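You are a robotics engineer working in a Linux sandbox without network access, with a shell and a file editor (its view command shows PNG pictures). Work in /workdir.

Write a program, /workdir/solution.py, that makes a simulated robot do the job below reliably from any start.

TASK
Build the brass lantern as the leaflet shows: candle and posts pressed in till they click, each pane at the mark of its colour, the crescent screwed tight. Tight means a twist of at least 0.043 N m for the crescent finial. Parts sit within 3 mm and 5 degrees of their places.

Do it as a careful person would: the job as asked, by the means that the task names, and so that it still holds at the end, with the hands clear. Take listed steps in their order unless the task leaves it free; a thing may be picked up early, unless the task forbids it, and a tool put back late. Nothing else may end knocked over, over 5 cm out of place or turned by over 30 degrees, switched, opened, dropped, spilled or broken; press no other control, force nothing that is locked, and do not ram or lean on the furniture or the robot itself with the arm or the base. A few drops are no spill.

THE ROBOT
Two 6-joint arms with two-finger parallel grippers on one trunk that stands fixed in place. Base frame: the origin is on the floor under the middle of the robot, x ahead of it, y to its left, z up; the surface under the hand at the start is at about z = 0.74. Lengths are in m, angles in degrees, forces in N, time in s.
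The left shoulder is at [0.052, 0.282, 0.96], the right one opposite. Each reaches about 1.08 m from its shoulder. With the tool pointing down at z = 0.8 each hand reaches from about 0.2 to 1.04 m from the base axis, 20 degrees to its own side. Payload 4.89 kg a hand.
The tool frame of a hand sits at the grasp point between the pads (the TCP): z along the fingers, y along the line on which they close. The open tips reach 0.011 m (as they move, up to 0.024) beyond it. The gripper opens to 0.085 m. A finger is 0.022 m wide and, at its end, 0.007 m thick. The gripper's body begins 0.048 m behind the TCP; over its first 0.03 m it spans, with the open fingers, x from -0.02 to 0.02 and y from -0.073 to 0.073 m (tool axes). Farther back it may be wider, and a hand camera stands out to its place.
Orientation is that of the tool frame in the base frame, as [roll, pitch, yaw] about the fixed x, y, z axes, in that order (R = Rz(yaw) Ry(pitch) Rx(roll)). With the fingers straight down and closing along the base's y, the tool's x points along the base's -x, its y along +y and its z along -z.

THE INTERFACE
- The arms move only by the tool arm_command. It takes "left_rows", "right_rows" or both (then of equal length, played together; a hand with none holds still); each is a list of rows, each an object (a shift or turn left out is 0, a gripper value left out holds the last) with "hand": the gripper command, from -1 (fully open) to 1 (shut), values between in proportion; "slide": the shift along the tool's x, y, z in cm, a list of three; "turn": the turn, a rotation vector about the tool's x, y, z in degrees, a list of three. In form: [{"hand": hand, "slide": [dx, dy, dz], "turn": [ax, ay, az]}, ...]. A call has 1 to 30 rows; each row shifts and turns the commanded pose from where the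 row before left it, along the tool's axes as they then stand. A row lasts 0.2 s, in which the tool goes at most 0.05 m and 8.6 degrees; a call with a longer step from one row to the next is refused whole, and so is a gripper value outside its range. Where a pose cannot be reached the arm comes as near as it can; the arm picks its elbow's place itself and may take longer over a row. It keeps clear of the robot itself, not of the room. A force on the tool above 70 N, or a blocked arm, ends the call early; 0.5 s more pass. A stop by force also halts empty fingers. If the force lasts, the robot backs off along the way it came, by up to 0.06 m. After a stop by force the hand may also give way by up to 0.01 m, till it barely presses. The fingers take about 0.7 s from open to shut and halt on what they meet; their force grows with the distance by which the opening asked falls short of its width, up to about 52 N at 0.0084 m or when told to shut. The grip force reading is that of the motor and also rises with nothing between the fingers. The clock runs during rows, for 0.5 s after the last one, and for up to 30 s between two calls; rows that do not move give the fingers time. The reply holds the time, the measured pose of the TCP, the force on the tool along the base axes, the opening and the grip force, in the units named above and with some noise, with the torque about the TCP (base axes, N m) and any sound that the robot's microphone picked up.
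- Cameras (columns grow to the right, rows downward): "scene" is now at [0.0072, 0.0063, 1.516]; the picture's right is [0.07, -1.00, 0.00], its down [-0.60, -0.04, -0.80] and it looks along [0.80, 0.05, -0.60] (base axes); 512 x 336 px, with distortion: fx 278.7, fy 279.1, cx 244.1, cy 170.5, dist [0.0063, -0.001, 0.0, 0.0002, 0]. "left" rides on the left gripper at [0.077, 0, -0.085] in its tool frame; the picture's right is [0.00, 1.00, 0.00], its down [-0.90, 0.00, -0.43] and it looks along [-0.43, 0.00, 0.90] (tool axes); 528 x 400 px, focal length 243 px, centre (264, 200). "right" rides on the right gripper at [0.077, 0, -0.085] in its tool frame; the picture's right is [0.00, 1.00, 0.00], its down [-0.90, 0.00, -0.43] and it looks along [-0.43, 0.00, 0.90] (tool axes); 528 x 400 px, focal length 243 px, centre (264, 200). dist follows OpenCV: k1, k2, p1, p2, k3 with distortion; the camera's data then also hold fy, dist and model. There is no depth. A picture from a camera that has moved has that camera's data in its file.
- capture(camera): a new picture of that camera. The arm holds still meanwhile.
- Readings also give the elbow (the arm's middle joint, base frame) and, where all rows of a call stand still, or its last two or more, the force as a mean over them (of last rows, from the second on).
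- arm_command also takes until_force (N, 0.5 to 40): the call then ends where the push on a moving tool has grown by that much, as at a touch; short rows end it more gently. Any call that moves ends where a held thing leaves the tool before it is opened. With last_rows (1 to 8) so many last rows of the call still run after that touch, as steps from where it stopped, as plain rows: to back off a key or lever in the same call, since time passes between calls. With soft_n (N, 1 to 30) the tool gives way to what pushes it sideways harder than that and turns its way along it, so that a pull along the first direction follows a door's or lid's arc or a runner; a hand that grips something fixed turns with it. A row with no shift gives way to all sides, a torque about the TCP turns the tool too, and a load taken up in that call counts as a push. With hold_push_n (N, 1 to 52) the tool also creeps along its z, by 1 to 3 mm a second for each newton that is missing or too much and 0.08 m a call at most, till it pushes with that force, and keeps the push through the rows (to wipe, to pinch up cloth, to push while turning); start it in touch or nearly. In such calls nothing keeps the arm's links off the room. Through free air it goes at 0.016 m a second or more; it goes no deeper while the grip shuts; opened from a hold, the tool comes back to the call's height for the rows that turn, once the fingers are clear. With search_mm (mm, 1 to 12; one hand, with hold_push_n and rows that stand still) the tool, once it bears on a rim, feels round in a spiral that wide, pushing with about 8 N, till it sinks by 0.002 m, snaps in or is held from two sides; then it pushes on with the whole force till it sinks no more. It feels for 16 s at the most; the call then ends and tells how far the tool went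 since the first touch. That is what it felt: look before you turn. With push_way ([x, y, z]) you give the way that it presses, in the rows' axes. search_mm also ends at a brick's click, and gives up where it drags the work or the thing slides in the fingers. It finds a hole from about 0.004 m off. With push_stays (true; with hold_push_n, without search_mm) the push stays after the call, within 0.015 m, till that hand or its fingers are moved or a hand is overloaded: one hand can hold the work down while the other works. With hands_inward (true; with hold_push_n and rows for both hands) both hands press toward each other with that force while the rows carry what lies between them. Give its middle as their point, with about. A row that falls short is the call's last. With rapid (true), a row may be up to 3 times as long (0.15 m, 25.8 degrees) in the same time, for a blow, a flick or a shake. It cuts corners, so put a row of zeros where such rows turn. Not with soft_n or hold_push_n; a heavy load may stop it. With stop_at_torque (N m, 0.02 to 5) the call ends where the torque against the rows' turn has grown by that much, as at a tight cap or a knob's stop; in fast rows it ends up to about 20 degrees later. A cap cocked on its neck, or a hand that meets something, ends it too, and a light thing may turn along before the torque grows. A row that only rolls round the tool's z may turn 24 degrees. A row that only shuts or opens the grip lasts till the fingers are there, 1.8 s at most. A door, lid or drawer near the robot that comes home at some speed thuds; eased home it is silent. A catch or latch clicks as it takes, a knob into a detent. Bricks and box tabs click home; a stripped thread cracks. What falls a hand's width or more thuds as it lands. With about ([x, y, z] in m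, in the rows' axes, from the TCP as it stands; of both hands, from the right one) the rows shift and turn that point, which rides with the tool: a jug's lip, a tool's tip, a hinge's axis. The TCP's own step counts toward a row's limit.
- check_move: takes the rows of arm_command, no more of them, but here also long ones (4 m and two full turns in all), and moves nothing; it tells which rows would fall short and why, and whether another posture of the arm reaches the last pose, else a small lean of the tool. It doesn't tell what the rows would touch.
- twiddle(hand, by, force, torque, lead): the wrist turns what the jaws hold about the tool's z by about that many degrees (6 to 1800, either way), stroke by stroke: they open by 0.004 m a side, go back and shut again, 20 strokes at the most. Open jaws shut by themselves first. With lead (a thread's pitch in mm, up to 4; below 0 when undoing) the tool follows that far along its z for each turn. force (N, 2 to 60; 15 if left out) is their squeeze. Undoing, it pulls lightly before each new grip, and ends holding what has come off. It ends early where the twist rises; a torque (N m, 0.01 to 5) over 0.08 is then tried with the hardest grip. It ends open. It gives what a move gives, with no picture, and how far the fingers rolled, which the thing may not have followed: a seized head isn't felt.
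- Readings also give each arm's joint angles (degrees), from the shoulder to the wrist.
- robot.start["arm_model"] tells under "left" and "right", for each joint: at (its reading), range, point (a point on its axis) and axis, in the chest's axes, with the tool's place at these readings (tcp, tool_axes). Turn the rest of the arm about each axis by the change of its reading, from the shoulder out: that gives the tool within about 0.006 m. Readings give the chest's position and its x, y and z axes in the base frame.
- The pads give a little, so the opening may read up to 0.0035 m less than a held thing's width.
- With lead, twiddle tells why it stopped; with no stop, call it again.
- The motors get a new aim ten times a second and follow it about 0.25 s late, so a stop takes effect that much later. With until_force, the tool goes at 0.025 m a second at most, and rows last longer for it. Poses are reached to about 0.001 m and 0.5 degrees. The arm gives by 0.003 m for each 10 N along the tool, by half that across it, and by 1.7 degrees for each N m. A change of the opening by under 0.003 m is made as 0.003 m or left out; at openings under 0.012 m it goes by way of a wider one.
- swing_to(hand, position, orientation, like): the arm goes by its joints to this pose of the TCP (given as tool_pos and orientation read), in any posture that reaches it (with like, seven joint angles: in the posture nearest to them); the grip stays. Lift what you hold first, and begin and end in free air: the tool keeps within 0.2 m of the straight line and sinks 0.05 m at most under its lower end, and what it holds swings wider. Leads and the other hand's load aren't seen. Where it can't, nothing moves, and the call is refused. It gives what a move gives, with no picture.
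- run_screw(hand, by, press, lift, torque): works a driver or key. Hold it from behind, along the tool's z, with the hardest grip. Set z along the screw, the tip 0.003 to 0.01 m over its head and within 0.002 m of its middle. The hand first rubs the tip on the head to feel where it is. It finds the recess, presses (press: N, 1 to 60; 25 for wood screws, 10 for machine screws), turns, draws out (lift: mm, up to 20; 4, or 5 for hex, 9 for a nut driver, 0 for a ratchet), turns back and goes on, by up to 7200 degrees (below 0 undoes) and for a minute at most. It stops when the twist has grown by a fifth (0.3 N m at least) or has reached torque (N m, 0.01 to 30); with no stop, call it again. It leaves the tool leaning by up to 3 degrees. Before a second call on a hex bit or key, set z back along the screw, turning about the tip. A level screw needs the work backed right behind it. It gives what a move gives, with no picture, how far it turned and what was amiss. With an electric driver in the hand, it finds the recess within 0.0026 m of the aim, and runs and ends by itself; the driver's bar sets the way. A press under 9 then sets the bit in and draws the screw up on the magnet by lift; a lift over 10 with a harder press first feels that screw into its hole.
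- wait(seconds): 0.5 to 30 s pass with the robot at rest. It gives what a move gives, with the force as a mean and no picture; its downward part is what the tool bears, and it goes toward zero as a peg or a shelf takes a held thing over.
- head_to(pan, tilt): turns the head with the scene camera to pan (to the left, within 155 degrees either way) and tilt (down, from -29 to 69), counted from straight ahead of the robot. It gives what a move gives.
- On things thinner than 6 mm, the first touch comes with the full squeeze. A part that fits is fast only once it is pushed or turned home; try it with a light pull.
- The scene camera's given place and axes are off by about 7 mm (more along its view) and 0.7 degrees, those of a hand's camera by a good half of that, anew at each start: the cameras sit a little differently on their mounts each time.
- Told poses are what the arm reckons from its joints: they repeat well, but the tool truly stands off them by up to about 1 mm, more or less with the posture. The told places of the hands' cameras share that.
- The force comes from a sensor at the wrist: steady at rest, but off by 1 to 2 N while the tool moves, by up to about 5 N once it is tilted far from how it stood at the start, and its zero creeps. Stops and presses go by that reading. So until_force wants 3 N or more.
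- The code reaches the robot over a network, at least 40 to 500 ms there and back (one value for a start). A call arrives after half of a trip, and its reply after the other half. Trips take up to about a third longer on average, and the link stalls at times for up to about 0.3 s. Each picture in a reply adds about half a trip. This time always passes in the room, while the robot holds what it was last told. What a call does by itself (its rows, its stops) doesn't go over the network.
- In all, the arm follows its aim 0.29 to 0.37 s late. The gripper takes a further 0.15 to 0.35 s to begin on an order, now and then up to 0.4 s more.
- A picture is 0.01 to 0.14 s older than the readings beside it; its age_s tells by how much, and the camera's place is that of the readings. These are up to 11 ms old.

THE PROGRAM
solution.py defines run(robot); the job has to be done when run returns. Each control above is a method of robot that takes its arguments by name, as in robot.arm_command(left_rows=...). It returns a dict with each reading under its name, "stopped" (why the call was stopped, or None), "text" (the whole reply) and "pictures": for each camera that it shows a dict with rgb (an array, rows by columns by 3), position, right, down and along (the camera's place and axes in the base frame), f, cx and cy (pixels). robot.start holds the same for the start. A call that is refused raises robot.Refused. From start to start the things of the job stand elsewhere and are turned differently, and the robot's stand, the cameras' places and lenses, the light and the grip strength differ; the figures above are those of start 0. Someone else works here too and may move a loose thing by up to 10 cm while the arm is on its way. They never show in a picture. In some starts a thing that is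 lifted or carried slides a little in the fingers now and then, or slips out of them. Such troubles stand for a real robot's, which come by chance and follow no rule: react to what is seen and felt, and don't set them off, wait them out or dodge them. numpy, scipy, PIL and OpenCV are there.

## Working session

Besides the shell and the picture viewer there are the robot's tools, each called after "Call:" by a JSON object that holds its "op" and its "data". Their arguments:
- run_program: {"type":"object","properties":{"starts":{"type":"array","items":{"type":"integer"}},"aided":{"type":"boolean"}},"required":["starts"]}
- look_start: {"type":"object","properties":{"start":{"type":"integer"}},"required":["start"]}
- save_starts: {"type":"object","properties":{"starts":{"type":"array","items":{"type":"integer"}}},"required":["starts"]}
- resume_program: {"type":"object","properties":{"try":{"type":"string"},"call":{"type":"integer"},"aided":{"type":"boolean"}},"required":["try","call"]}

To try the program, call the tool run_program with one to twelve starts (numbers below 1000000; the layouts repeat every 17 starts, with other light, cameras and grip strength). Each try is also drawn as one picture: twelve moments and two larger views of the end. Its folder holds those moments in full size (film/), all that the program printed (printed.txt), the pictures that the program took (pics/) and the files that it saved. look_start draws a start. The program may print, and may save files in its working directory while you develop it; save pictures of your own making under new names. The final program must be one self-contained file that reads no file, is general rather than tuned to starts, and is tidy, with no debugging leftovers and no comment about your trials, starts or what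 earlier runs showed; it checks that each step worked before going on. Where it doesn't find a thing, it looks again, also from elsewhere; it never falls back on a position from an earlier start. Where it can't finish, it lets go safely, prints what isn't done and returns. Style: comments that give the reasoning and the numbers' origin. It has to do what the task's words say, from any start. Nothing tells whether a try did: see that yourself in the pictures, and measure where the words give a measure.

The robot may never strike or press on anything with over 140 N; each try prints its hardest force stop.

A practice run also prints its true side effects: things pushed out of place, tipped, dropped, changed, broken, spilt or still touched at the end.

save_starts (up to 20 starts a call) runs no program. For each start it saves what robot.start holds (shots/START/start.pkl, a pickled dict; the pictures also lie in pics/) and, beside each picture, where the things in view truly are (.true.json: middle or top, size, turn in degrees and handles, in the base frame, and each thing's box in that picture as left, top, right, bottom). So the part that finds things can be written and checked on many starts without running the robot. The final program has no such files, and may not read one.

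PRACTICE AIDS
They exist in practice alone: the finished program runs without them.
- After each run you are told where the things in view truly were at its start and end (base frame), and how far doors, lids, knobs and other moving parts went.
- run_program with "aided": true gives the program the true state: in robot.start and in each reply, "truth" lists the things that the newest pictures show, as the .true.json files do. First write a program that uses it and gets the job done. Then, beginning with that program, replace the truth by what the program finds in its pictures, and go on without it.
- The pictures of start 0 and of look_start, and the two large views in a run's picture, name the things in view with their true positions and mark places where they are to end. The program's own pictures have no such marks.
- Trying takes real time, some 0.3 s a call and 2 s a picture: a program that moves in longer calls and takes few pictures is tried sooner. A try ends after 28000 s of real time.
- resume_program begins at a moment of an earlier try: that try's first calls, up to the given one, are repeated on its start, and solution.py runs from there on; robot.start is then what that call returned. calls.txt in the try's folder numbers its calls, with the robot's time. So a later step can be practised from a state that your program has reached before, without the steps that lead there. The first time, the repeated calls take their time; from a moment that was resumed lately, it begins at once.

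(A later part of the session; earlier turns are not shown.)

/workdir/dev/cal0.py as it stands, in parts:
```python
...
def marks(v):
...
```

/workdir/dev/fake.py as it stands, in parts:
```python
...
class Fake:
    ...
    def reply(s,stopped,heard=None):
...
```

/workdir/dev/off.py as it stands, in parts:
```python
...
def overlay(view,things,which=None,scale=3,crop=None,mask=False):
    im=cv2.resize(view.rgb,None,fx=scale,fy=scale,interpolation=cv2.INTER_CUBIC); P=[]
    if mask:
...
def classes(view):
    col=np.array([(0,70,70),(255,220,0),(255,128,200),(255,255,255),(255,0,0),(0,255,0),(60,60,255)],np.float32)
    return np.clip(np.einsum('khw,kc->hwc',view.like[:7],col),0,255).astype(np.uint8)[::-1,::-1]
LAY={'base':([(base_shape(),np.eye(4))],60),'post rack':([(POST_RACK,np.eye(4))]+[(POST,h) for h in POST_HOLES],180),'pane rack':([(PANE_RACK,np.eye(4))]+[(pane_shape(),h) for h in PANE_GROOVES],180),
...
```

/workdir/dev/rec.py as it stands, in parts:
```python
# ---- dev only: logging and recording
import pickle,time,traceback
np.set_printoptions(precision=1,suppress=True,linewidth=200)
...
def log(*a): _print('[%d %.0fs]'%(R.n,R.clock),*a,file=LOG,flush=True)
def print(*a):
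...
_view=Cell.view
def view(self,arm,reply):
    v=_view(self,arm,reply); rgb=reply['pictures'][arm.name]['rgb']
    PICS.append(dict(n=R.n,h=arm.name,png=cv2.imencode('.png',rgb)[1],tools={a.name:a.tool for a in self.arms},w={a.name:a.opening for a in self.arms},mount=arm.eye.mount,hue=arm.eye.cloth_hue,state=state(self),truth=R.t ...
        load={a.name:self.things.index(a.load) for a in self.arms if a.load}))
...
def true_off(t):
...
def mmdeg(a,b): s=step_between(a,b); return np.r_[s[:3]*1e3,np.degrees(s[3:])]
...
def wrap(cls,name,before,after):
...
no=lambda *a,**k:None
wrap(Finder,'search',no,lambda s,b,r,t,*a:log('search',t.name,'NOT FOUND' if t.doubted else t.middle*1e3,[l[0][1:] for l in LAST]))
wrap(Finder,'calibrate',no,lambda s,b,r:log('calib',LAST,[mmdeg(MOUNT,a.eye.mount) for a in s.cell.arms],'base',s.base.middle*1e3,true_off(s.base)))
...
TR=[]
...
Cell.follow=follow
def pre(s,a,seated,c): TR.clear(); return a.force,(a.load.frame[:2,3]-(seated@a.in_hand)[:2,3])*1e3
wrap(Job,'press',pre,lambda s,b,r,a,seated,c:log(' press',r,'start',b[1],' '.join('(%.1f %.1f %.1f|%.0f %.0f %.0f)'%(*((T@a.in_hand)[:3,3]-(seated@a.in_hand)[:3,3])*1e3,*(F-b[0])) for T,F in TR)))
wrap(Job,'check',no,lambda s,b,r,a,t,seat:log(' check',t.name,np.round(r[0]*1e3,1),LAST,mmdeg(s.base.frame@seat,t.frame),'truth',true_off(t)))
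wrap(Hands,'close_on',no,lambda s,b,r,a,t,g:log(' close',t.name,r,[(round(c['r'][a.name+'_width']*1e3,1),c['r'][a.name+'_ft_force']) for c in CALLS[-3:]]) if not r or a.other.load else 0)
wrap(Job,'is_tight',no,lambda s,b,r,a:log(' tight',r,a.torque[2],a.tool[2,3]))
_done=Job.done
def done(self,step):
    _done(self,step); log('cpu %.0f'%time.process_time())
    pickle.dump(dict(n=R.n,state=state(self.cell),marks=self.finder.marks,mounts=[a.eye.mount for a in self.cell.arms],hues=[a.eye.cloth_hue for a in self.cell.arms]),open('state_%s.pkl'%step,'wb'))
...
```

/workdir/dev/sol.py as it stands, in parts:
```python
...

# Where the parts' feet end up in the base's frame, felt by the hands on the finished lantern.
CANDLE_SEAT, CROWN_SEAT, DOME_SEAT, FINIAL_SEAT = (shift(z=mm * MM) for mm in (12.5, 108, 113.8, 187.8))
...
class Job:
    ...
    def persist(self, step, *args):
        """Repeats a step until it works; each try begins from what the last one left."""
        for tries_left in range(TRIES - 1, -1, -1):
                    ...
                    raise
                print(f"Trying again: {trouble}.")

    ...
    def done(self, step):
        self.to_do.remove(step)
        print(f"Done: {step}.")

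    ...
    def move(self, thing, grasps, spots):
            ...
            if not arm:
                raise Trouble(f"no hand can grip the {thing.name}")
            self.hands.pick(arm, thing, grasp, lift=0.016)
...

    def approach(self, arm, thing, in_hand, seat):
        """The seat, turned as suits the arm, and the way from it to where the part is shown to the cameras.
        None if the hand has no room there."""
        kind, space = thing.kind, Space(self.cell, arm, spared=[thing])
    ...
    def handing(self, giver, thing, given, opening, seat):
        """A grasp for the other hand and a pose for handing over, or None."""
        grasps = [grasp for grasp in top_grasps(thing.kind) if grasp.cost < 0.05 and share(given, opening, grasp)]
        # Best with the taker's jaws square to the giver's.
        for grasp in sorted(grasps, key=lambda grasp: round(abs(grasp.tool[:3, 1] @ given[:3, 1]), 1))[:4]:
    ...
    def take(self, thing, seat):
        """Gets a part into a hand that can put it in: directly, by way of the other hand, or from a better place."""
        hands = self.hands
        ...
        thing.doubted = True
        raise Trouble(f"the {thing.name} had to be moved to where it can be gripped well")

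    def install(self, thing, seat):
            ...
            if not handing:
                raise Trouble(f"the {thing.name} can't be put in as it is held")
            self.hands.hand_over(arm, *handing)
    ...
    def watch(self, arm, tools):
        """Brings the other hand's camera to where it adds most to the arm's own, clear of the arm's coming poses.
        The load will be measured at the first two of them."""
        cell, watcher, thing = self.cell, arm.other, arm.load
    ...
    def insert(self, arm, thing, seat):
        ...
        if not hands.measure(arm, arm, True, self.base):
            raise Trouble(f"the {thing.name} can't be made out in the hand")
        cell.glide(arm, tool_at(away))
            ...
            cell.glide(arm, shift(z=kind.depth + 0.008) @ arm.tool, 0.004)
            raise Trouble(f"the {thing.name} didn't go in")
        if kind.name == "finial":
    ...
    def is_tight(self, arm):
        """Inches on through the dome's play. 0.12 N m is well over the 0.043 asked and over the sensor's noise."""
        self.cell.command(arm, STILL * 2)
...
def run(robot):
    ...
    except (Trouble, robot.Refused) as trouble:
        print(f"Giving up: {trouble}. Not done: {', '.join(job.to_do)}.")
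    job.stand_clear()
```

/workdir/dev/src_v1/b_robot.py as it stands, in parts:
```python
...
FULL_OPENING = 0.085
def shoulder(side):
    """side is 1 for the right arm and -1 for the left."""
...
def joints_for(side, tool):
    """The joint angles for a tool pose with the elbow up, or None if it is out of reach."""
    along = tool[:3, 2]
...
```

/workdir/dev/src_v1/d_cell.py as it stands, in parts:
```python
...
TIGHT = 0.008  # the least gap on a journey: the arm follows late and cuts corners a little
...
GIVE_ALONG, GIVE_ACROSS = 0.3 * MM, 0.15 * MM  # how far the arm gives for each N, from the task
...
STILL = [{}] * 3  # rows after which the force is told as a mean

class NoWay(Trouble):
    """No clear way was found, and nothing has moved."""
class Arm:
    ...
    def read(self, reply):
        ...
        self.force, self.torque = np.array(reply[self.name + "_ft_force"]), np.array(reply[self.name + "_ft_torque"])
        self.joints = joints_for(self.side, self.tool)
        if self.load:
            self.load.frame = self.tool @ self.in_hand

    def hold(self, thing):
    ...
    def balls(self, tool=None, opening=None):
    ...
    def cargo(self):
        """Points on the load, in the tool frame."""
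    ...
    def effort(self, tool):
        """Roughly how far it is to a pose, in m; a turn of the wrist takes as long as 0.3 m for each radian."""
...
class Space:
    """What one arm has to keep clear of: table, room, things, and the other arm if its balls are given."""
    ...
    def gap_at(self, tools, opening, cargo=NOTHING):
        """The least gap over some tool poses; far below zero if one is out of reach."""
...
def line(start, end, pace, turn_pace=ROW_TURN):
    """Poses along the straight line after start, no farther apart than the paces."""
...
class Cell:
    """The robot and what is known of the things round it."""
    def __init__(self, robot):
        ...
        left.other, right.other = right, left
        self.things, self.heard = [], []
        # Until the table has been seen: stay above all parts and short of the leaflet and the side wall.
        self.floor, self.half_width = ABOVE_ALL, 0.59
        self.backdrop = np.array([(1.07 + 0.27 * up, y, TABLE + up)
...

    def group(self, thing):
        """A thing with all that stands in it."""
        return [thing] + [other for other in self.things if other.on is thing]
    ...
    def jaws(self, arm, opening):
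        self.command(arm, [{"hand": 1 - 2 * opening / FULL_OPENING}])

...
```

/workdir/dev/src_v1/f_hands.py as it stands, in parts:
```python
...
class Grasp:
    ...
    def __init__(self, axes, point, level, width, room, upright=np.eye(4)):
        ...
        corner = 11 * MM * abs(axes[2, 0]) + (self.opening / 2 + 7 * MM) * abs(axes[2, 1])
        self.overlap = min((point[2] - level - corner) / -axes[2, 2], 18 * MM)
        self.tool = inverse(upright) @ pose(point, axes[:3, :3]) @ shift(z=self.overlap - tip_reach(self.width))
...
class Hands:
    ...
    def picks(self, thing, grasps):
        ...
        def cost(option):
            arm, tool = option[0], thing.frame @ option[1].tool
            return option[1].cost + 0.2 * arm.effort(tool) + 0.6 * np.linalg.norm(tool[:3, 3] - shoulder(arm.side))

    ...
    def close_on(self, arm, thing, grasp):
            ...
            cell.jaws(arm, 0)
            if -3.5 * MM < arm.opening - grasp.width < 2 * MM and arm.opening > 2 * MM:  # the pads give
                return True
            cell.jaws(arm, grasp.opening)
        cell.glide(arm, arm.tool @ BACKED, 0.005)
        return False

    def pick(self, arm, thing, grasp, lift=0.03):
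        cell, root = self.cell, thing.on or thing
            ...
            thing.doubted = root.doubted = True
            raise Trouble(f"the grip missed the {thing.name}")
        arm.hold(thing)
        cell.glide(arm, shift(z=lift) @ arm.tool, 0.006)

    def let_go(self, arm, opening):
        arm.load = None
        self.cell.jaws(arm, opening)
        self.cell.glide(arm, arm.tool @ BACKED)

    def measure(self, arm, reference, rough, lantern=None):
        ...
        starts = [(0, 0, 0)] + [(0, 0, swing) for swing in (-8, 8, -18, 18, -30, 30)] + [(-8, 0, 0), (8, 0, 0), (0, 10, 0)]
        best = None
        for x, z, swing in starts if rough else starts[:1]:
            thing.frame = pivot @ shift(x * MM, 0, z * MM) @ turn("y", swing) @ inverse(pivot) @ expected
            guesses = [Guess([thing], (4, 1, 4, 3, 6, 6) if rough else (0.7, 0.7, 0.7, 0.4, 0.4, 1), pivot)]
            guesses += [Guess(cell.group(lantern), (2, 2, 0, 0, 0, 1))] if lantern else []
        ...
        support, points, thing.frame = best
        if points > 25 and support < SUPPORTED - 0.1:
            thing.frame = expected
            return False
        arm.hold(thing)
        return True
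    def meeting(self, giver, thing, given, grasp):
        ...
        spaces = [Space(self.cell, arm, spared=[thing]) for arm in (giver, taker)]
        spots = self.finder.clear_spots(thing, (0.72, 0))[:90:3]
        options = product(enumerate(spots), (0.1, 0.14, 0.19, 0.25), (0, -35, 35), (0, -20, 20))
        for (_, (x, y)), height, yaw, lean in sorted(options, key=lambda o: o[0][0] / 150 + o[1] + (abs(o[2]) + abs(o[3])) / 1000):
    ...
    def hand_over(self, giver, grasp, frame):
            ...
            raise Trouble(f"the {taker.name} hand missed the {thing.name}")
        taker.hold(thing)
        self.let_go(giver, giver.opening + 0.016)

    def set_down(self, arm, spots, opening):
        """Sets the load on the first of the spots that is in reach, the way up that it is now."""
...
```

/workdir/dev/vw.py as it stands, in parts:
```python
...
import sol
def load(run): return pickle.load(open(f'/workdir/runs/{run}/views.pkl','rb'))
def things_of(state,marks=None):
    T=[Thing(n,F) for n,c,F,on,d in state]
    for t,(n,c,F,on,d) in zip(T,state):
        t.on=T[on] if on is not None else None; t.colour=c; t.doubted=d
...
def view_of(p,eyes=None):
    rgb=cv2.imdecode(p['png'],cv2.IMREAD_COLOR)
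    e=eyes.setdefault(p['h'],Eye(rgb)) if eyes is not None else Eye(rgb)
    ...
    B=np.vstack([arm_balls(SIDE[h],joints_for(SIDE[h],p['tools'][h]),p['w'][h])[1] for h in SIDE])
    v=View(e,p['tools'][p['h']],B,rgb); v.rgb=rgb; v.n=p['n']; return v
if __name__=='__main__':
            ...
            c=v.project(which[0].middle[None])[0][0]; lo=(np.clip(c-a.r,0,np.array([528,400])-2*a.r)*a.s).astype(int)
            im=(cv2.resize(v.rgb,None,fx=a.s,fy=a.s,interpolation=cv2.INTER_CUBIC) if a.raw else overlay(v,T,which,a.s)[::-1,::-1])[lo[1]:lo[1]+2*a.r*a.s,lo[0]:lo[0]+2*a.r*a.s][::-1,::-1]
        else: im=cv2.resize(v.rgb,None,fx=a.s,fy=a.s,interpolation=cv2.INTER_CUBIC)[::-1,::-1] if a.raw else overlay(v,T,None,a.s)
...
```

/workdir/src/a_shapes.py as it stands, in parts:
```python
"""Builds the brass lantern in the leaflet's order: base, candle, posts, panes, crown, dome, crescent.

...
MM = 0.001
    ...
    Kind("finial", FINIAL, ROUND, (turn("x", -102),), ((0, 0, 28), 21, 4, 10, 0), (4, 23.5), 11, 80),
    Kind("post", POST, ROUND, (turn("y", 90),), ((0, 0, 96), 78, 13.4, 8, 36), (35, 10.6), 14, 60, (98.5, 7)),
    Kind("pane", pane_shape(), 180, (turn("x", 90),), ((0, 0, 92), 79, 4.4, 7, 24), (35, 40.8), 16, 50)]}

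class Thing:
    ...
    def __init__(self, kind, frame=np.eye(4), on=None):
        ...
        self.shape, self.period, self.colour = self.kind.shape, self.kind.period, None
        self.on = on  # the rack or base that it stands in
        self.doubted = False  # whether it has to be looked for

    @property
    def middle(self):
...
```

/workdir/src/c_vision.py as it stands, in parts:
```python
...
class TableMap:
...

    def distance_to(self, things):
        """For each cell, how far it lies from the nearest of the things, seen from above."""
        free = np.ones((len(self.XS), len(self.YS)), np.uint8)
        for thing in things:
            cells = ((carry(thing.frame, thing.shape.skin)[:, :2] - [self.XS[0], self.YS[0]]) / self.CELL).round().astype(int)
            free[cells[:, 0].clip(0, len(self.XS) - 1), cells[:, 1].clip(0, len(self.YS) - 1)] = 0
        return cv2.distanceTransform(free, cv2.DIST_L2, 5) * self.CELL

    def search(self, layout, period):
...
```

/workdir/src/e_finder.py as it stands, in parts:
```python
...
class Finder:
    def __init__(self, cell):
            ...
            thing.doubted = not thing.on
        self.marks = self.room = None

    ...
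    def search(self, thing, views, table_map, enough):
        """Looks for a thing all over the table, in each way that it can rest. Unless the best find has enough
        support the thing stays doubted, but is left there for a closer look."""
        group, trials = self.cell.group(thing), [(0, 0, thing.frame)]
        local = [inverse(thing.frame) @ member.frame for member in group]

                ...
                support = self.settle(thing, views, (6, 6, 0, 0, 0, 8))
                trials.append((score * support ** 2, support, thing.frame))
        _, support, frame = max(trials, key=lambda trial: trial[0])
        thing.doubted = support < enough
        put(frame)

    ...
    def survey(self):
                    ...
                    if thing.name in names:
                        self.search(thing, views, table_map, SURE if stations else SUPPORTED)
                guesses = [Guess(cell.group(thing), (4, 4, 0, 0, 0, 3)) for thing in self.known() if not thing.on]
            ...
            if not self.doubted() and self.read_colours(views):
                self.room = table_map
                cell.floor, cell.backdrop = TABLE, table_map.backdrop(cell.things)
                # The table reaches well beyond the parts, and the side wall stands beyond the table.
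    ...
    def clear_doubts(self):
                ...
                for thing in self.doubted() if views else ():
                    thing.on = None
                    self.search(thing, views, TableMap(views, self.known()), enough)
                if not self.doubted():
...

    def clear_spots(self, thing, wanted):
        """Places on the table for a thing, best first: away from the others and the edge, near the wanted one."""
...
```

View /workdir/view/a.png

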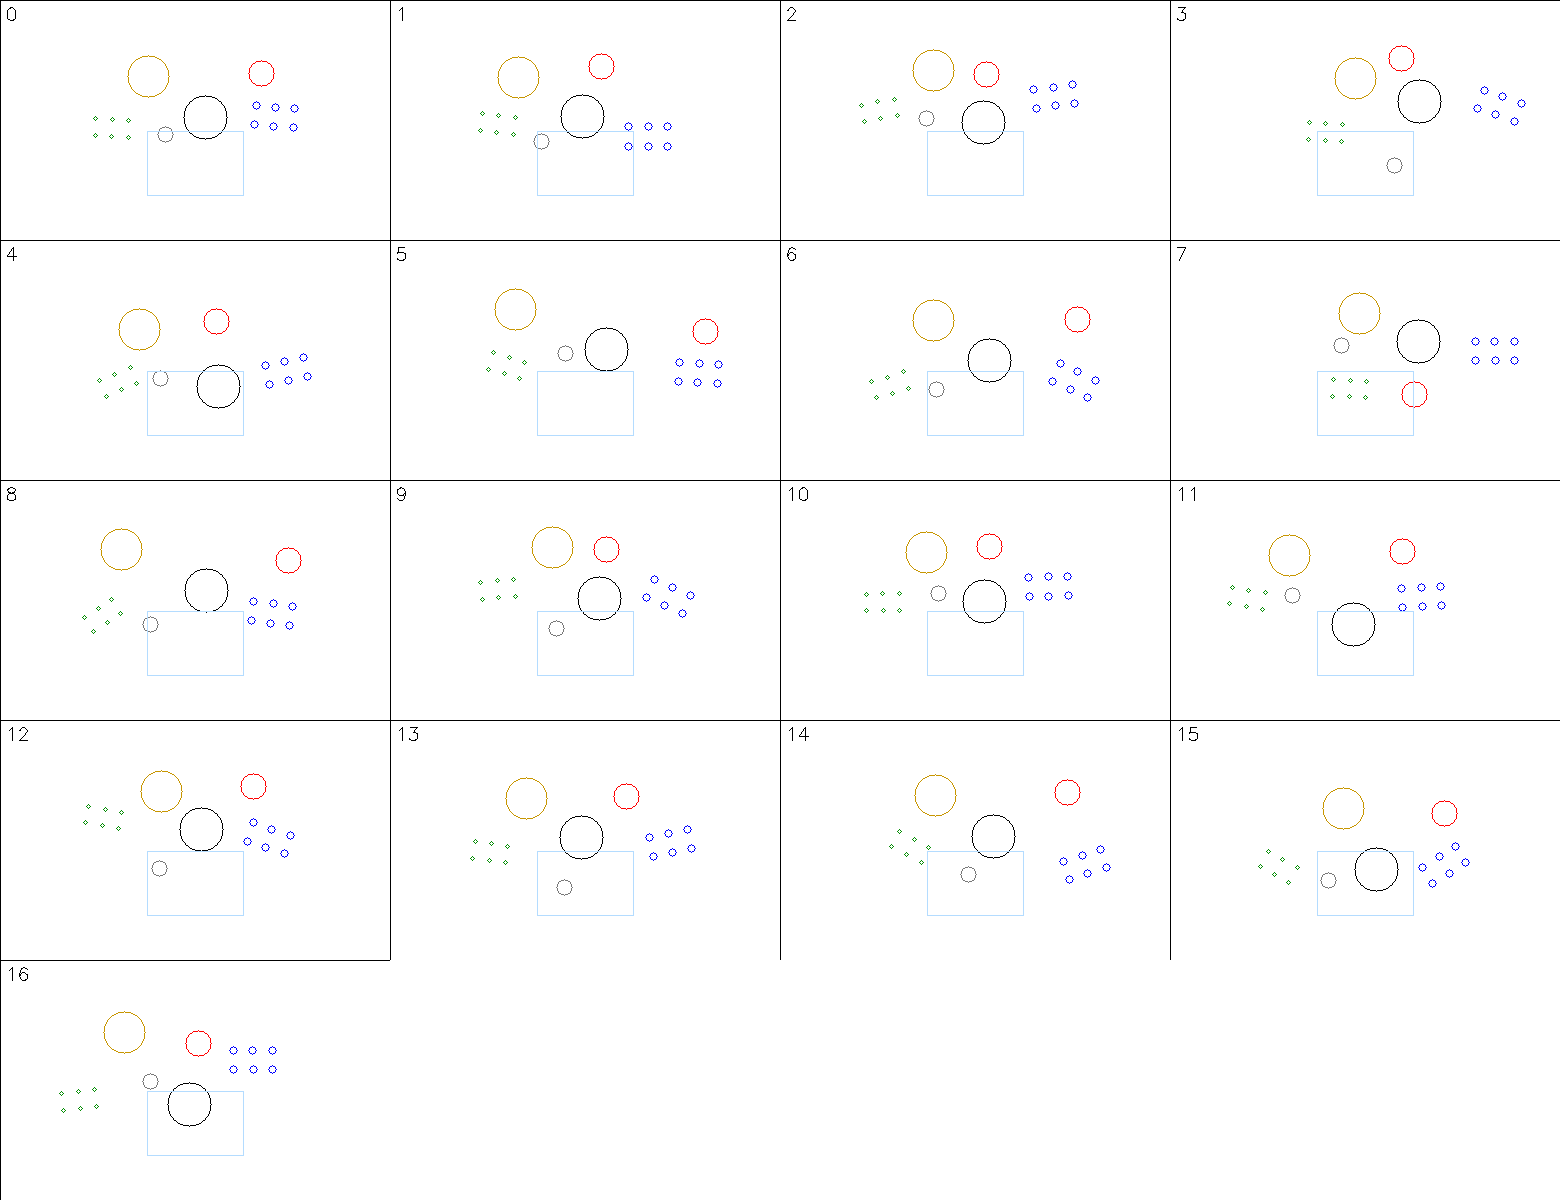

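```bash
cd /workdir; python - <<'EOF'
def edit(p):
    global s,path
    path=p; s=open(p).read()
def save(): open(path,'w').write(s)
def rep(a,b,cnt=1):
    global s
    assert s.count(a)==cnt,(a,s.count(a)); s=s.replace(a,b)
def between(a,b,new):
    global s
    i=s.index(a); j=s.index(b,i) if b else len(s); s=s[:i]+new+s[j:]

edit('src/a_shapes.py')
rep("((0, 0, 96), 78, 13.4, 8, 36), (35, 10.6), 14, 60, (98.5, 7))","((0, 0, 96), 70, 13.4, 8, 36), (35, 10.6), 14, 60, (98.5, 7))")
rep("((0, 0, 92), 79, 4.4, 7, 24)","((0, 0, 90), 72, 4.4, 7, 24)")
rep('''        self.on = on  # the rack or base that it stands in
''','''        self.on = on  # the rack or base that it stands in
        self.berths = [(on, frame)] if on else []  # where in the rack or base it may have fallen after a slip
''')
save()

edit('src/b_robot.py')
rep('"""The joint angles for a tool pose with the elbow up, or None if it is out of reach."""','"""The joint angles for a tool pose with the elbow up; the elbow comes out stretched if it is too far."""')
save()

edit('src/d_cell.py')
rep('''        self.things, self.heard = [], []
''','''        self.things, self.heard = [], []
        self.setbacks, self.dice = 0, np.random.default_rng(0)  # how often the present step has failed
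''')
rep('''    def group(self, thing):
''','''    def whim(self):
        """Added to the cost of each choice, so that a step that has failed is not repeated in just the same way."""
        return 0.15 * self.setbacks * self.dice.random()

    def group(self, thing):
''')
save()

edit('src/e_finder.py')
rep('''        """Looks for a thing all over the table, in each way that it can rest. Unless the best find has enough
        support the thing stays doubted, but is left there for a closer look."""
        group, trials = self.cell.group(thing), [(0, 0, thing.frame)]
''','''        """Looks for a thing in its berths and all over the table, in each way that it can rest. Unless the best
        find has enough support the thing stays doubted, but is left there for a closer look."""
        group, trials = self.cell.group(thing), [(0, 0, thing.frame, None)]
''')
rep('''                trials.append((score * support ** 2, support, thing.frame))
        _, support, frame = max(trials, key=lambda trial: trial[0])
        thing.doubted = support < enough
''','''                trials.append((score * support ** 2, support, thing.frame, None))
        for holder, berth in thing.berths:
            put(holder.frame @ berth)
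            support = self.settle(thing, views, (1.5, 1.5, 1.5, 2, 2, 2))
            trials.append((0.5 * support ** 2 * (support > SUPPORTED), support, thing.frame, holder))
        _, support, frame, thing.on = max(trials, key=lambda trial: trial[0])
        thing.doubted = support < enough
''')
rep('''                    thing.on = None
                    self.search(''','''                    self.search(''')
rep("self.marks = self.room = None","self.marks = self.to_edge = None")
rep('''                self.room = table_map
''','''                self.to_edge = table_map.distance_to_edge()
''')
between("    def clear_spots(",None,'''    def clear_spots(self, thing, wanted, movable=(), planned=(), pitch=7):
        """Places on the table for a thing, best first: near the wanted one, and a hand's width from the edge and
        the other things, more from tall ones. The movable things count for less, planned ones as if they were there."""
        xs, ys = np.meshgrid(TableMap.XS, TableMap.YS, indexing="ij")
        cost = 0.25 * np.hypot(xs - wanted[0], ys - wanted[1]) + np.maximum(0.21 - self.to_edge, 0)
        cost[self.to_edge < 0.11] = np.inf
        for other in [*self.cell.things, *planned]:
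            if not other.on and not self.cell.holder(other) and other is not thing:
                group = self.cell.group(other)
                distance = TableMap.distance_to(group)
                tall = any(member.middle[2] > TABLE + 0.03 for member in group)
                crowding = 2 * np.maximum(0.14 - distance, 0) + tall * np.maximum(0.19 - distance, 0)
                crowding[distance < thing.shape.radius + 0.012] = np.inf
                cost += np.minimum(crowding, 0.09) if other in movable else crowding
        xs, ys, cost = (layer[::pitch, ::pitch].ravel() for layer in (xs, ys, cost))
        return [(xs[k], ys[k]) for k in np.argsort(cost) if np.isfinite(cost[k])]
''')
save()

edit('src/c_vision.py')
rep('''    def distance_to(self, things):
        """For each cell, how far it lies from the nearest of the things, seen from above."""
        free = np.ones((len(self.XS), len(self.YS)), np.uint8)
        for thing in things:
            cells = ((carry(thing.frame, thing.shape.skin)[:, :2] - [self.XS[0], self.YS[0]]) / self.CELL).round().astype(int)
            free[cells[:, 0].clip(0, len(self.XS) - 1), cells[:, 1].clip(0, len(self.YS) - 1)] = 0
        return cv2.distanceTransform(free, cv2.DIST_L2, 5) * self.CELL
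''','''    @classmethod
    def distance_to(cls, things):
        """For each cell, how far it lies from the nearest of the things, seen from above."""
        free = np.ones((len(cls.XS), len(cls.YS)), np.uint8)
        for thing in things:
            cells = ((carry(thing.frame, thing.shape.skin)[:, :2] - [cls.XS[0], cls.YS[0]]) / cls.CELL).round().astype(int)
            free[cells[:, 0].clip(0, len(cls.XS) - 1), cells[:, 1].clip(0, len(cls.YS) - 1)] = 0
        return cv2.distanceTransform(free, cv2.DIST_L2, 5) * cls.CELL
''')
save()

edit('src/f_hands.py')
rep("/ -axes[2, 2], 18 * MM)","/ -axes[2, 2], 26 * MM)")
rep("            return option[1].cost + 0.2 * arm.effort(tool) + 0.6 * np.linalg.norm(tool[:3, 3] - shoulder(arm.side))",
    "            stretch = np.linalg.norm(tool[:3, 3] - shoulder(arm.side))\n            return option[1].cost + 0.2 * arm.effort(tool) + 0.6 * stretch + self.cell.whim()")
rep('''and arm.opening > 2 * MM:  # the pads give
                return True
''','''and arm.opening > 2 * MM:  # the pads give
                # They have centred the thing and turned it square to themselves; along them it is where it was.
                x, _, z = carry(inverse(arm.tool), goal[:3, 3])
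                thing.frame = arm.tool @ shift(x, 0, z) @ inverse(grasp.tool)
                arm.hold(thing)
                return True
''')
rep('''            raise Trouble(f"the grip missed the {thing.name}")
        arm.hold(thing)
''','''            raise Trouble(f"the grip missed the {thing.name}")
''')
rep('''        taker.hold(thing)
''','')
rep('''        arm.load = None
        self.cell.jaws(arm, opening)
        self.cell.glide(arm, arm.tool @ BACKED)
''','''        """The jaws first open a crack and wait, which catches a part that the pads have set swaying."""
        arm.load = None
        self.cell.command(arm, [jaw_row(min(arm.opening + 4.6 * MM, opening))] + 3 * STILL)
        self.cell.jaws(arm, opening)
        self.cell.glide(arm, arm.tool @ BACKED)
''')
rep('''        best = None
''','''        spread = np.array((4, 1, 5, 3, 6, 6) if rough else (0.7, 0.7, 0.7, 0.4, 0.4, 1))
        if arm.opening < 6 * MM:  # a flat part lies quite flat on the pads
            spread *= (1, 0.4, 1, 0.2, 1, 0.1)
        best = None
''')
rep("spread = np.array((4, 1, 5, 3, 6, 6) if","spread = np.array((4, 1, 5, 3, 6, 6.0) if")
rep("Guess([thing], (4, 1, 4, 3, 6, 6) if rough else (0.7, 0.7, 0.7, 0.4, 0.4, 1), pivot)","Guess([thing], spread, pivot)")
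rep('''        if points > 25 and support < SUPPORTED - 0.1:
            thing.frame = expected
            return False
''','''        if points > 25 and support < SUPPORTED - 0.1:
            thing.frame = expected
            return not rough or cell.setbacks > 2  # in the end the touch has to tell
''')
rep('''        spots = self.finder.clear_spots(thing, (0.72, 0))[:90:3]
''','''        spots = [(x, y) for x, y in self.finder.clear_spots(thing, (0.72, 0), pitch=16) if x < 0.9 and abs(y) < 0.3]
''')
between("    def set_down(",None,'''    def set_down(self, arm, spots, places=()):
        """Sets the load in the first of the places (poses) or else spots that is in reach, the way up that it is now."""
        cell, thing = self.cell, arm.load
        space, weight, opening = Space(cell, arm), 12 if thing.name == "base" else 0, arm.opening + 0.011
        foot = np.r_[thing.middle[:2], carry(thing.frame, thing.shape.corners)[:, 2].min()]
        for place in [*places, *(shift(*((x, y, TABLE) - foot)) @ thing.frame for x, y in spots)]:
            rise = 0.012 + max(carry(place, thing.shape.corners)[:, 2].min() - TABLE, 0) * 2.5  # over a rack's top
            down = place @ inverse(arm.in_hand)
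            above = shift(z=rise) @ down
            if space.gap_at([above], opening, arm.cargo()) > TIGHT and space.gap_at([down @ BACKED], opening) > 0:
                # Low and straight if that is clear, so that a slip does no harm.
                way = line(arm.tool, above, 0.01)
                if Space(cell, arm, beside=arm.other.balls()).gap_at(way, arm.opening, arm.cargo()) > TIGHT - 2 * MM:
                    cell.glide(arm, above, 0.02)
                else:
                    cell.travel(arm, above)
                cell.glide(arm, shift(z=-0.004 - weight * GIVE_ALONG) @ down, 0.0015, until_force=TOUCH + weight / 2)
                self.let_go(arm, opening)
                thing.frame = place
                return
        raise Trouble(f"there is no place to set the {thing.name} down")
''')
save()

edit('src/d_cell.py')
rep('''class NoWay(Trouble):''','''def jaw_row(opening):
    return {"hand": 1 - 2 * opening / FULL_OPENING}


class NoWay(Trouble):''')
rep('self.command(arm, [{"hand": 1 - 2 * opening / FULL_OPENING}])','self.command(arm, [jaw_row(opening)])')
save()
EOF
cat > src/g_job.py <<'EOF'


# ---------------------------------------------------------------------------------------------
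# The job
# ---------------------------------------------------------------------------------------------

# Where the parts' feet end up in the base's frame, felt by the hands on the finished lantern.
CANDLE_SEAT, CROWN_SEAT, DOME_SEAT, FINIAL_SEAT = (shift(z=mm * MM) for mm in (12.5, 108, 113.8, 187.8))
POST_SEATS = [turn("z", 60 * corner) @ shift(SOCKET_RADIUS, 0, 14.5 * MM) for corner in range(6)]
PANE_SEATS = [turn("z", 30 + 60 * side) @ shift(SLOT_RADIUS, 0, 12 * MM) @ turn("z", 90) for side in range(6)]
THREAD = 6.5 * MM  # the finial's way down the stud, about six turns
WORK_PLACE = (0.69, 0)  # both hands reach it from straight above, even at the finial's height
# Where to feel for a place that a part has missed (mm, mm, degrees); the lead-ins are over 1 mm wide.
FEELS = [(0, 0, 0), (1.3, 0, 0), (-1.3, 0, 0), (0, 1.3, 0), (0, -1.3, 0), (0, 0, 2), (0, 0, -2),
         (2.5, 0, 0), (-2.5, 0, 0), (1.3, 2.2, 0), (-1.3, -2.2, 0), (-1.3, 2.2, 0), (1.3, -2.2, 0)]
TRIES = 8


class Job:
    def __init__(self, robot):
        self.cell = Cell(robot)
        self.finder = Finder(self.cell)
        self.hands = Hands(self.cell, self.finder)
        self.base = self.finder.base
        self.to_do = ["base", "candle", "posts", "panes", "crown", "dome", "crescent"]

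    def persist(self, step, *args):
        """Repeats a step until it works; each try begins from what the last one left."""
        for self.cell.setbacks in range(TRIES):
            try:
                self.finder.clear_doubts()
                return step(*args)
            except Trouble as trouble:
                if self.cell.setbacks == TRIES - 1:
                    raise
                print(f"Trying again: {trouble}.")

    def build(self):
        finder, loose = self.finder, self.finder.loose
        finder.survey()
        self.persist(self.place_base)
        self.persist(finder.calibrate)
        self.done("base")
        self.add(loose["candle"], CANDLE_SEAT)
        self.done("candle")
        # The racks' near rows first, and the places farthest from the rack first, so that the hand passes over little.
        for post, seat in zip(sorted(finder.posts, key=lambda post: post.middle[0]), self.far_first(POST_SEATS, finder.posts)):
            self.add(post, POST_SEATS[seat])
        self.done("posts")
        free = self.far_first(PANE_SEATS, finder.panes)
        for pane in sorted(finder.panes, key=lambda pane: pane.middle[0]):
            side = next(side for side in free if finder.marks[side] == pane.colour)
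            free.remove(side)
            self.add(pane, PANE_SEATS[side])
        self.done("panes")
        for name, step, seat in (("crown", "crown", CROWN_SEAT), ("dome", "dome", DOME_SEAT), ("finial", "crescent", FINIAL_SEAT)):
            self.add(loose[name], seat)
            self.done(step)

    def far_first(self, seats, parts):
        rack = np.mean([part.middle for part in parts], 0)
        return sorted(range(len(seats)), key=lambda k: -np.linalg.norm((self.base.frame @ seats[k])[:3, 3] - rack))

    def add(self, thing, seat):
        thing.berths.append((self.base, seat))
        self.persist(self.install, thing, seat)

    def done(self, step):
        self.to_do.remove(step)
        print(f"Done: {step}.")

    def place_base(self):
        """Sets the base where both hands reach it and there is room round it, if need be by moving loose parts."""
        finder, loose = self.finder, list(self.finder.loose.values())
        spots = finder.clear_spots(self.base, WORK_PLACE, movable=loose)
        spot = min(spots, key=lambda spot: spots.index(spot) + 3000 * self.overreach(spot))
        site = Thing("base", on_table(*spot, yaw_of(self.base.frame)))
        for thing in loose:
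            nearest = np.linalg.norm(carry(thing.frame, thing.shape.skin)[:, :2] - spot, axis=1).min()
            if self.cell.holder(thing) or nearest < 0.1 + 0.03 * (thing.name == "dome"):
                self.move(thing, finder.clear_spots(thing, thing.middle[:2], planned=[site]))
                finder.clear_doubts()
        if self.cell.holder(self.base) or apart(self.base.frame, site.frame)[0] > 0.025:
            self.move(self.base, [spot] + [other for other in finder.clear_spots(self.base, spot) if self.overreach(other) < 0.06])

    @staticmethod
    def overreach(spot):
        """By how much a spot lies beyond the 0.84 m within which an arm can work on the lantern's top."""
        return max(0, *(np.linalg.norm(shoulder(side)[:2] - spot) - 0.84 for side in (-1, 1)))

    def move(self, thing, spots):
        if not self.cell.holder(thing):
            arm, grasp = next(self.hands.picks(thing, top_grasps(thing.kind) + side_grasps(thing)), (None, None))
            if not arm:
                raise Trouble(f"no hand can grip the {thing.name}")
            self.hands.pick(arm, thing, grasp, lift=0.016)
        self.hands.set_down(self.cell.holder(thing), spots)
        thing.doubted = thing is not self.base  # a light part may roll or rock as the jaws open

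    def approach(self, arm, thing, in_hand, seat):
        """The seat, turned as suits the arm, and the way from it to where the part is shown to the cameras.
        None if the hand has no room there."""
        kind, space = thing.kind, Space(self.cell, arm, spared=[thing])
        width, room = kind.top_grip[2] * MM, kind.top_grip[3] * MM

        def tool_for(turned):
            return self.base.frame @ turned @ inverse(in_hand)

        def cost(turned):
            roll = arm.side * joints_for(arm.side, tool_for(turned))[5]
            return abs(roll + 140) if kind.name == "finial" else arm.effort(tool_for(turned)) + abs(roll) / 400

        for turned in sorted((seat @ turn("z", angle) for angle in range(0, 360, kind.period)), key=cost):
            tool = tool_for(turned)
            if lean_of(tool) > 135 and space.gap_at([tool, tool @ shift(z=-0.02), tool @ BACKED], width + 2 * room) > CLEAR:
                outward = self.base.frame[:3, :2] @ seat[:2, 3] if seat[:2, 3].any() else -tool[:3, 0] * [1, 1, 0]
                for aside, above in ((kind.aside, 0.02), (0.6 * kind.aside, 0.03), (0, 0.04)):
                    away = shift(*(aside * outward / np.linalg.norm(outward) + (kind.depth + above) * UP))
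                    if space.gap_at([away @ tool], width, carry(in_hand, thing.shape.coarse_skin)) > (TIGHT if aside else 0):
                        return turned, away
        return None

    def handing(self, giver, thing, given, opening, seat):
        """A grasp for the other hand and a pose for handing over, or None."""
        grasps = [grasp for grasp in top_grasps(thing.kind) if grasp.cost < 0.05 and share(given, opening, grasp)]
        # Best with the taker's jaws square to the giver's.
        for grasp in sorted(grasps, key=lambda grasp: round(abs(grasp.tool[:3, 1] @ given[:3, 1]), 1))[:4]:
            if self.approach(giver.other, thing, inverse(grasp.tool), seat):
                frame = self.hands.meeting(giver, thing, given, grasp)
                if frame is not None:
                    return grasp, frame
        return None

    def take(self, thing, seat):
        """Gets a part into a hand that can put it in: directly, by way of the other hand, or from a better place."""
        hands = self.hands
        for arm, grasp in hands.picks(thing, top_grasps(thing.kind)):
            if self.approach(arm, thing, inverse(grasp.tool), seat):
                return hands.pick(arm, thing, grasp)
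        for arm, grasp in hands.picks(thing, side_grasps(thing)):
            if self.handing(arm, thing, grasp.tool, grasp.width, seat):
                return hands.pick(arm, thing, grasp)
        if thing.on:
            raise Trouble(f"no hand can bring the {thing.name} to its place")
        self.move(thing, self.finder.clear_spots(thing, WORK_PLACE))
        raise Trouble(f"the {thing.name} had to be moved to where it can be gripped well")

    def install(self, thing, seat):
        cell = self.cell
        if not thing.home:
            if not cell.holder(thing):
                self.take(thing, seat)
            arm = cell.holder(thing)
            if not self.approach(arm, thing, arm.in_hand, seat):
                handing = self.handing(arm, thing, inverse(arm.in_hand), arm.opening, seat)
                if not handing:
                    self.put_back(arm)
                    raise Trouble(f"the {thing.name} can't be put in as it is held")
                self.hands.hand_over(arm, *handing)
            self.insert(cell.holder(thing), thing, seat)
        if thing.kind.press and not thing.clicked:
            self.push_home(thing)
        self.check(thing)

    def watch(self, arm, tools):
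        """Brings the other hand's camera to where it adds most to the arm's own, clear of the arm's coming poses.
        The load will be measured at the first two of them."""
        cell, watcher, thing = self.cell, arm.other, arm.load
        swept = np.vstack([arm.balls(tool, arm.opening + 0.02) for tool in tools])
        space = Space(cell, watcher, spared=[thing], beside=swept)
        point = np.mean([(tool @ arm.in_hand)[:3, 3] for tool in tools[:2]], 0) + 0.03 * UP
        stations = [watcher.tool] + [viewpoint(point, heading * watcher.side, tilt, distance) for heading, tilt, distance
                                     in product((0, 30, 60, 90, 115), (20, 35), (0.23, 0.29))]
        stations = [station for station in stations if space.gap_at([station], FULL_OPENING) > 0.015]
        costs = np.array([0.25 * watcher.effort(station) + cell.whim() for station in stations])
        for tool in tools[:2]:
            thing.frame = tool @ arm.in_hand
            own = evidence(Sight(arm.eye, tool, arm.balls(tool)), thing, cell.things)
            for k, station in enumerate(stations):
                sight = Sight(watcher.eye, station, np.vstack([arm.balls(tool), watcher.balls(station, FULL_OPENING)]))
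                costs[k] += 0.5 * vagueness(own + evidence(sight, thing, cell.things), thing)
        thing.frame = arm.tool @ arm.in_hand
        for k in np.argsort(costs):
            if k == 0 and stations[0] is watcher.tool or cell.go(watcher, stations[k]):
                if watcher.opening < FULL_OPENING - 3 * MM:
                    cell.jaws(watcher, FULL_OPENING)
                return
        cell.park(watcher)

    def insert(self, arm, thing, seat):
        """Measures the load beside its place and again just over it, lowers it in, and lets go."""
        cell, hands, kind = self.cell, self.hands, thing.kind
        approach = self.approach(arm, thing, arm.in_hand, seat)
        if not approach:
            raise Trouble(f"the {thing.name} can't be put in as it is held")
        (seat, away), poised, screwed = approach, shift(z=kind.depth + 0.006), kind.name == "finial"

        def tool_at(offset, feel=np.eye(4)):
            return offset @ self.base.frame @ seat @ feel @ inverse(arm.in_hand)

        cell.travel(arm, tool_at(away))
        self.watch(arm, [arm.tool, tool_at(poised), tool_at(np.eye(4)) @ BACKED]
                   + [tool_at(np.eye(4)) @ turn("z", roll) for roll in range(0, 360, 45 if screwed else 360)])
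        if not hands.measure(arm, arm, True, self.base):
            raise Trouble(f"the {thing.name} can't be made out in the hand")
        cell.glide(arm, tool_at(away))
        if cell.glide(arm, tool_at(poised), 0.005, until_force=TOUCH):
            cell.glide(arm, tool_at(away), 0.005)
            raise Trouble(f"the {thing.name} met something on the way to its place")
        hands.measure(arm, arm, False, self.base)
        # A first miss more likely comes of a slide in the fingers, which calls for measuring anew.
        for x, y, twist in FEELS if cell.setbacks else FEELS[:1]:
            feel = shift(x * MM, y * MM) @ turn("z", twist)
            cell.trim(arm, tool_at(poised, feel), arm.in_hand[:3, 3])
            thing.home, thing.clicked = self.press(arm, tool_at(shift(z=THREAD * screwed), feel), bool(kind.press))
            if thing.home:
                break
            cell.glide(arm, shift(z=max(tool_at(poised)[2, 3] - arm.tool[2, 3], 0.005)) @ arm.tool, 0.004)
        else:
            cell.glide(arm, shift(z=0.012) @ arm.tool, 0.004)
            raise Trouble(f"the {thing.name} didn't go in")
        if screwed:
            self.screw(arm)
        thing.on, thing.frame = self.base, thing.frame if screwed else self.base.frame @ seat
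        hands.let_go(arm, (kind.top_grip[2] + 2 * kind.top_grip[3]) * MM)

    def press(self, arm, seated, clicks):
        """Lowers the tool toward its seated pose, giving way sideways. Tells whether the part got down into
        its place, and whether it clicked."""
        cell = self.cell
        cell.command(arm, STILL)
        rest, cell.heard = arm.force, []
        cell.glide(arm, shift(z=-0.002) @ seated, 0.0012, until_force=TOUCH)
        cell.command(arm, STILL)
        for _ in range(30):
            push, height = arm.force - rest, arm.tool[2, 3] - seated[2, 3]
            clicked = any("snap" in sound for sound in cell.heard)
            # An unclicked part stands 1.3 mm high, and a click takes up to 45 N. On a rim 8 N are enough to know.
            down = height < (3.3 if clicks else 2.2) * MM and push[2] > 2
            if (clicked or push[2] > 48 if clicks else down) or height < -3.5 * MM or push[2] > 8 and not down:
                break
            sideways = np.clip(GIVE_ACROSS * push[:2], -MM, MM) * (abs(push[:2]) > 1)
            cell.follow(arm, [shift(*sideways, -(1.8 if clicks and down else 1) * MM) @ arm.tool], settle=True)
        push = arm.force - rest
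        cell.follow(arm, [shift(*GIVE_ACROSS * push[:2], GIVE_ALONG * max(push[2] - 1.5, 0)) @ arm.tool], settle=True)
        return down or clicked, clicked

    def push_home(self, thing):
        """Presses a part in with the fingertips on its shoulder, for when it slides in the grip before it clicks."""
        cell, (level, opening) = self.cell, thing.kind.press
        grasps = [Grasp(turn("z", spin) @ turn("y", tilt) @ DOWN, (0, 0, (level + 0.5) * MM), level * MM, opening, 7)
                  for spin, tilt in product(range(0, 360, ROUND), (0, 12, -12))]
        arm, grasp = next(self.hands.picks(thing, grasps), (None, None))
        if not arm:
            raise Trouble(f"no hand can press on the {thing.name}")
        seated = thing.frame @ grasp.tool
        cell.travel(arm, seated @ BACKED, grasp.opening)
        cell.glide(arm, seated @ shift(z=-0.004), 0.005, until_force=TOUCH)
        cell.jaws(arm, opening * MM)
        thing.clicked = self.press(arm, seated, True)[1]
        cell.glide(arm, arm.tool @ shift(z=-0.003))
        self.hands.let_go(arm, grasp.opening)
        if not thing.clicked:
            raise Trouble(f"the {thing.name} didn't click")

    def check(self, thing):
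        """Makes sure by both cameras that the part has stayed where the hand felt it go in."""
        cell, place = self.cell, thing.frame
        lantern = Guess([other for other in cell.group(self.base) if other is not thing], (2, 2, 0, 0, 0, 1))
        part, within = Guess([thing], (1, 1, 1, 2, 2, 3), shift(*place[:3, 3])), inverse(self.base.frame) @ place
        fit([part, lantern], [cell.look(arm) for arm in cell.arms], cell.things, 6)
        off = np.linalg.norm(thing.middle - carry(self.base.frame @ within, thing.shape.middle))
        if thing.clicked:
            thing.frame = self.base.frame @ within
        elif thing.name != "finial" and part.points > 40 and (off > 4.5 * MM or part.support < 0.25):
            thing.home, thing.doubted = False, part.support < SUPPORTED
            raise Trouble(f"the {thing.name} isn't seen in its place")
        return off, part.support

    def screw(self, arm):
        """Turns the finial down with a light push till it is tight. If it tightens too soon, or not at all,
        it has not taken the thread well and is taken off again."""
        cell, finial = self.cell, arm.load
        stud, finial.home = shift(*finial.frame[:3, 3]), False
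        # The first stroke is long and goes round the nut's own axis, so that the thread takes before the hand lets go.
        turns = [stud @ turn("z", -angle) @ inverse(stud) @ arm.tool for angle in np.arange(7, 130 - arm.roll, 7)]
        stopped, strokes = cell.follow(arm, turns, hold_push_n=2, stop_at_torque=0.08), 0
        while not (stopped and self.is_tight(arm)) and strokes < 24:
            if arm.roll > 110:
                self.regrip(arm, stud, -1)
                strokes += 1
            stopped = cell.command(arm, [{"turn": [0, 0, 10]}] * max(round((130 - arm.roll) / 10), 1), hold_push_n=2, stop_at_torque=0.08)
        # A sound thread takes 11 half turns after the first stroke.
        if 6 < strokes < 24:
            finial.home = True
            return
        for _ in range(strokes + 3 if strokes < 24 else 0):
            if arm.roll < 0:
                self.regrip(arm, stud, 1)
            cell.command(arm, [{"turn": [0, 0, -10]}] * 15, hold_push_n=1)
        cell.glide(arm, shift(z=0.02) @ arm.tool, 0.004)
        raise Trouble("the finial didn't run down its thread")

    def regrip(self, arm, stud, way):
        """The open jaws roll by half a turn, come upright over the stud, and meet the crescent's faces again."""
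        cell, finial, arm.load = self.cell, arm.load, None
        cell.jaws(arm, 0.045)
        upright = shift(*stud[:2, 3], arm.tool[2, 3]) @ turn("z", yaw_of(arm.tool @ DOWN)) @ DOWN
        cell.command(arm, [{"turn": [0, 0, 20 * way]}] * 9)
        cell.glide(arm, upright @ turn("z", 180))
        finial.frame = arm.tool @ inverse(top_grasps(finial.kind)[0].tool)
        arm.hold(finial)
        cell.jaws(arm, 0)

    def is_tight(self, arm):
        """Inches on through the dome's play. 0.12 N m is well over the 0.043 asked and over the sensor's noise."""
        self.cell.command(arm, STILL * 2)
        slack = arm.torque[2]
        for _ in range(14):
            self.cell.command(arm, [{"turn": [0, 0, 1]}] + STILL)
            if arm.torque[2] - slack > 0.12:
                return True
        return False

    def put_back(self, arm):
        """Sets the load down: in its rack if it has one, else on a clear spot."""
        thing = arm.load
        places = [holder.frame @ berth @ turn("z", angle) for holder, berth in thing.berths if holder is not self.base
                  for angle in range(0, 360, thing.period)]
        places.sort(key=lambda place: arm.effort(place @ inverse(arm.in_hand)))
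        self.hands.set_down(arm, self.finder.clear_spots(thing, thing.middle[:2]), places)
        thing.doubted = True

    def stand_clear(self):
        for arm in self.cell.arms:
            with suppress(Trouble):
                if arm.load:
                    self.put_back(arm)
        for arm in self.cell.arms:
            with suppress(Trouble):
                self.cell.park(arm)


def run(robot):
    job = Job(robot)
    try:
        job.build()
    except (Trouble, robot.Refused) as trouble:
        print(f"Giving up: {trouble}. Not done: {', '.join(job.to_do)}.")
    job.stand_clear()
EOF
python - <<'EOF'
def edit(p):
    global s,path
    path=p; s=open(p).read()
def save(): open(path,'w').write(s)
def rep(a,b,cnt=1):
    global s
    assert s.count(a)==cnt,(a,s.count(a)); s=s.replace(a,b)
edit('/workdir/src/a_shapes.py')
rep('''        self.doubted = False  # whether it has to be looked for
''','''        self.doubted = False  # whether it has to be looked for
        self.home = self.clicked = False  # whether it was felt to go into its place, and heard to click
''')
save()
edit('/workdir/src/d_cell.py')
rep('''        self.joints = joints_for(self.side, self.tool)
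''','''        self.joints = joints_for(self.side, self.tool)
        self.roll = self.side * self.joints[5]  # the wrist's turn, counted about the tool's z
''')
save()
edit('/workdir/dev/rec.py')
rep("png=cv2.imencode('.png',rgb)[1],","")
rep("v=_view(self,arm,reply); rgb=reply['pictures'][arm.name]['rgb']","v=_view(self,arm,reply)")
rep("""lambda s,a,seated,c): TR.clear(); return a.force,(a.load.frame[:2,3]-(seated@a.in_hand)[:2,3])*1e3""".replace('lambda s','def pre(s'),"def pre(s,a,seated,c): TR.clear(); return a.force,((a.tool@a.in_hand)[:2,3]-(seated@a.in_hand)[:2,3])*1e3 if a.load else 0")
rep("*((T@a.in_hand)[:3,3]-(seated@a.in_hand)[:3,3])*1e3,","*(T[:3,3]-seated[:3,3])*1e3,")
rep("lambda s,b,r,a,t,seat:log(' check',t.name,np.round(r[0]*1e3,1),LAST,mmdeg(s.base.frame@seat,t.frame),'truth',true_off(t))","lambda s,b,r,t:log(' check',t.name,np.round(r[0]*1e3,1),LAST,'truth',true_off(t))")
rep("_done=Job.done","""wrap(Job,'move',no,lambda s,b,r,t,sp:log('moved',t.name,t.middle*1e3))
wrap(Job,'push_home',no,lambda s,b,r,t:print('pushed home',t.name))
_done=Job.done""")
rep("log('cpu %.0f'%time.process_time())","log('cpu %.0f mem %.0f'%(time.process_time(),resource.getrusage(0).ru_maxrss/1024))")
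rep("import pickle,time,traceback","import pickle,time,traceback,resource")
save()
edit('/workdir/dev/vw.py')
rep("def load(run): return pickle.load(open(f'/workdir/runs/{run}/views.pkl','rb'))","""def load(run):
    P=pickle.load(open(f'/workdir/runs/{run}/views.pkl','rb'))
    for p in P: p['file']='/workdir/runs/%s/pics/%03d_%s.png'%(run,p['n'],p['h'])
    return P""")
rep("rgb=cv2.imdecode(p['png'],cv2.IMREAD_COLOR)","rgb=cv2.imdecode(p['png'],cv2.IMREAD_COLOR) if 'png' in p else cv2.imread(p['file'])[:,:,::-1].copy()")
rep("v.rgb=rgb; v.n","v.raw=rgb; v.n")
s=s.replace("v.rgb,None","v.raw,None"); save()
edit('/workdir/dev/off.py'); s=s.replace("cv2.resize(view.rgb","cv2.resize(view.raw").replace("view.like[:7]","view.eye.likeness(view.rgb)[:7]"); save()
EOF
cd dev; (time python fake.py 7 1) 2>&1 | tail -40 & (time python t5.py 018_start9 018_start12) 2>&1 | tail -30; wait
```

```text
base False [857.25 -50.07 754.  ] 0.68
post rack False [886.04 291.54 751.75] 0.76
pane rack False [ 861.65 -280.1   753.  ] 0.7
crown False [1027.78  108.98  747.  ] 0.91
dome False [1019.78  -72.36  781.5 ] 0.82
candle False [753.52  94.98 758.  ] 0.9
finial False [853.36 113.79 749.02] 0.85
22.53927755355835
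base False [885.24 -21.78 754.  ] 0.77
post rack False [925.62 306.55 751.75] 0.67
pane rack False [ 854.86 -247.95  753.  ] 0.73
crown False [1014.48  113.64  747.  ] 0.92
dome False [1028.   -195.52  781.5 ] 0.86
candle False [755.55 118.9  758.  ] 0.9
finial False [753.01 -12.14 749.02] 0.52
19.410568475723267

real	0m43.728s
user	0m40.629s
sys	0m0.257s
== layout 7
Done: base.
Trying again: there is no clear way for the right arm.
Trying again: there is no clear way for the right arm.
Trying again: there is no clear way for the right arm.
Trying again: there is no clear way for the right arm.
Trying again: there is no clear way for the right arm.
Trying again: there is no clear way for the right arm.
Trying again: there is no clear way for the right arm.
Giving up: there is no clear way for the right arm. Not done: candle, posts, panes, crown, dome, crescent.
clock 177 calls 63 pics 26 unseated: ['crown', 'dome', 'candle', 'finial', 'post', 'post', 'post', 'post', 'post', 'post', 'pane', 'pane', 'pane', 'pane', 'pane', 'pane'] base [0.639 0.266]
cpu 48
== layout 1
Done: base.
Done: candle.
Done: posts.
Done: panes.
Done: crown.
Done: dome.
Done: crescent.
clock 1117 calls 465 pics 146 unseated: [] base [0.681 0.014]
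cpu 121

real	2m50.433s
user	3m56.122s
sys	0m5.458s
```

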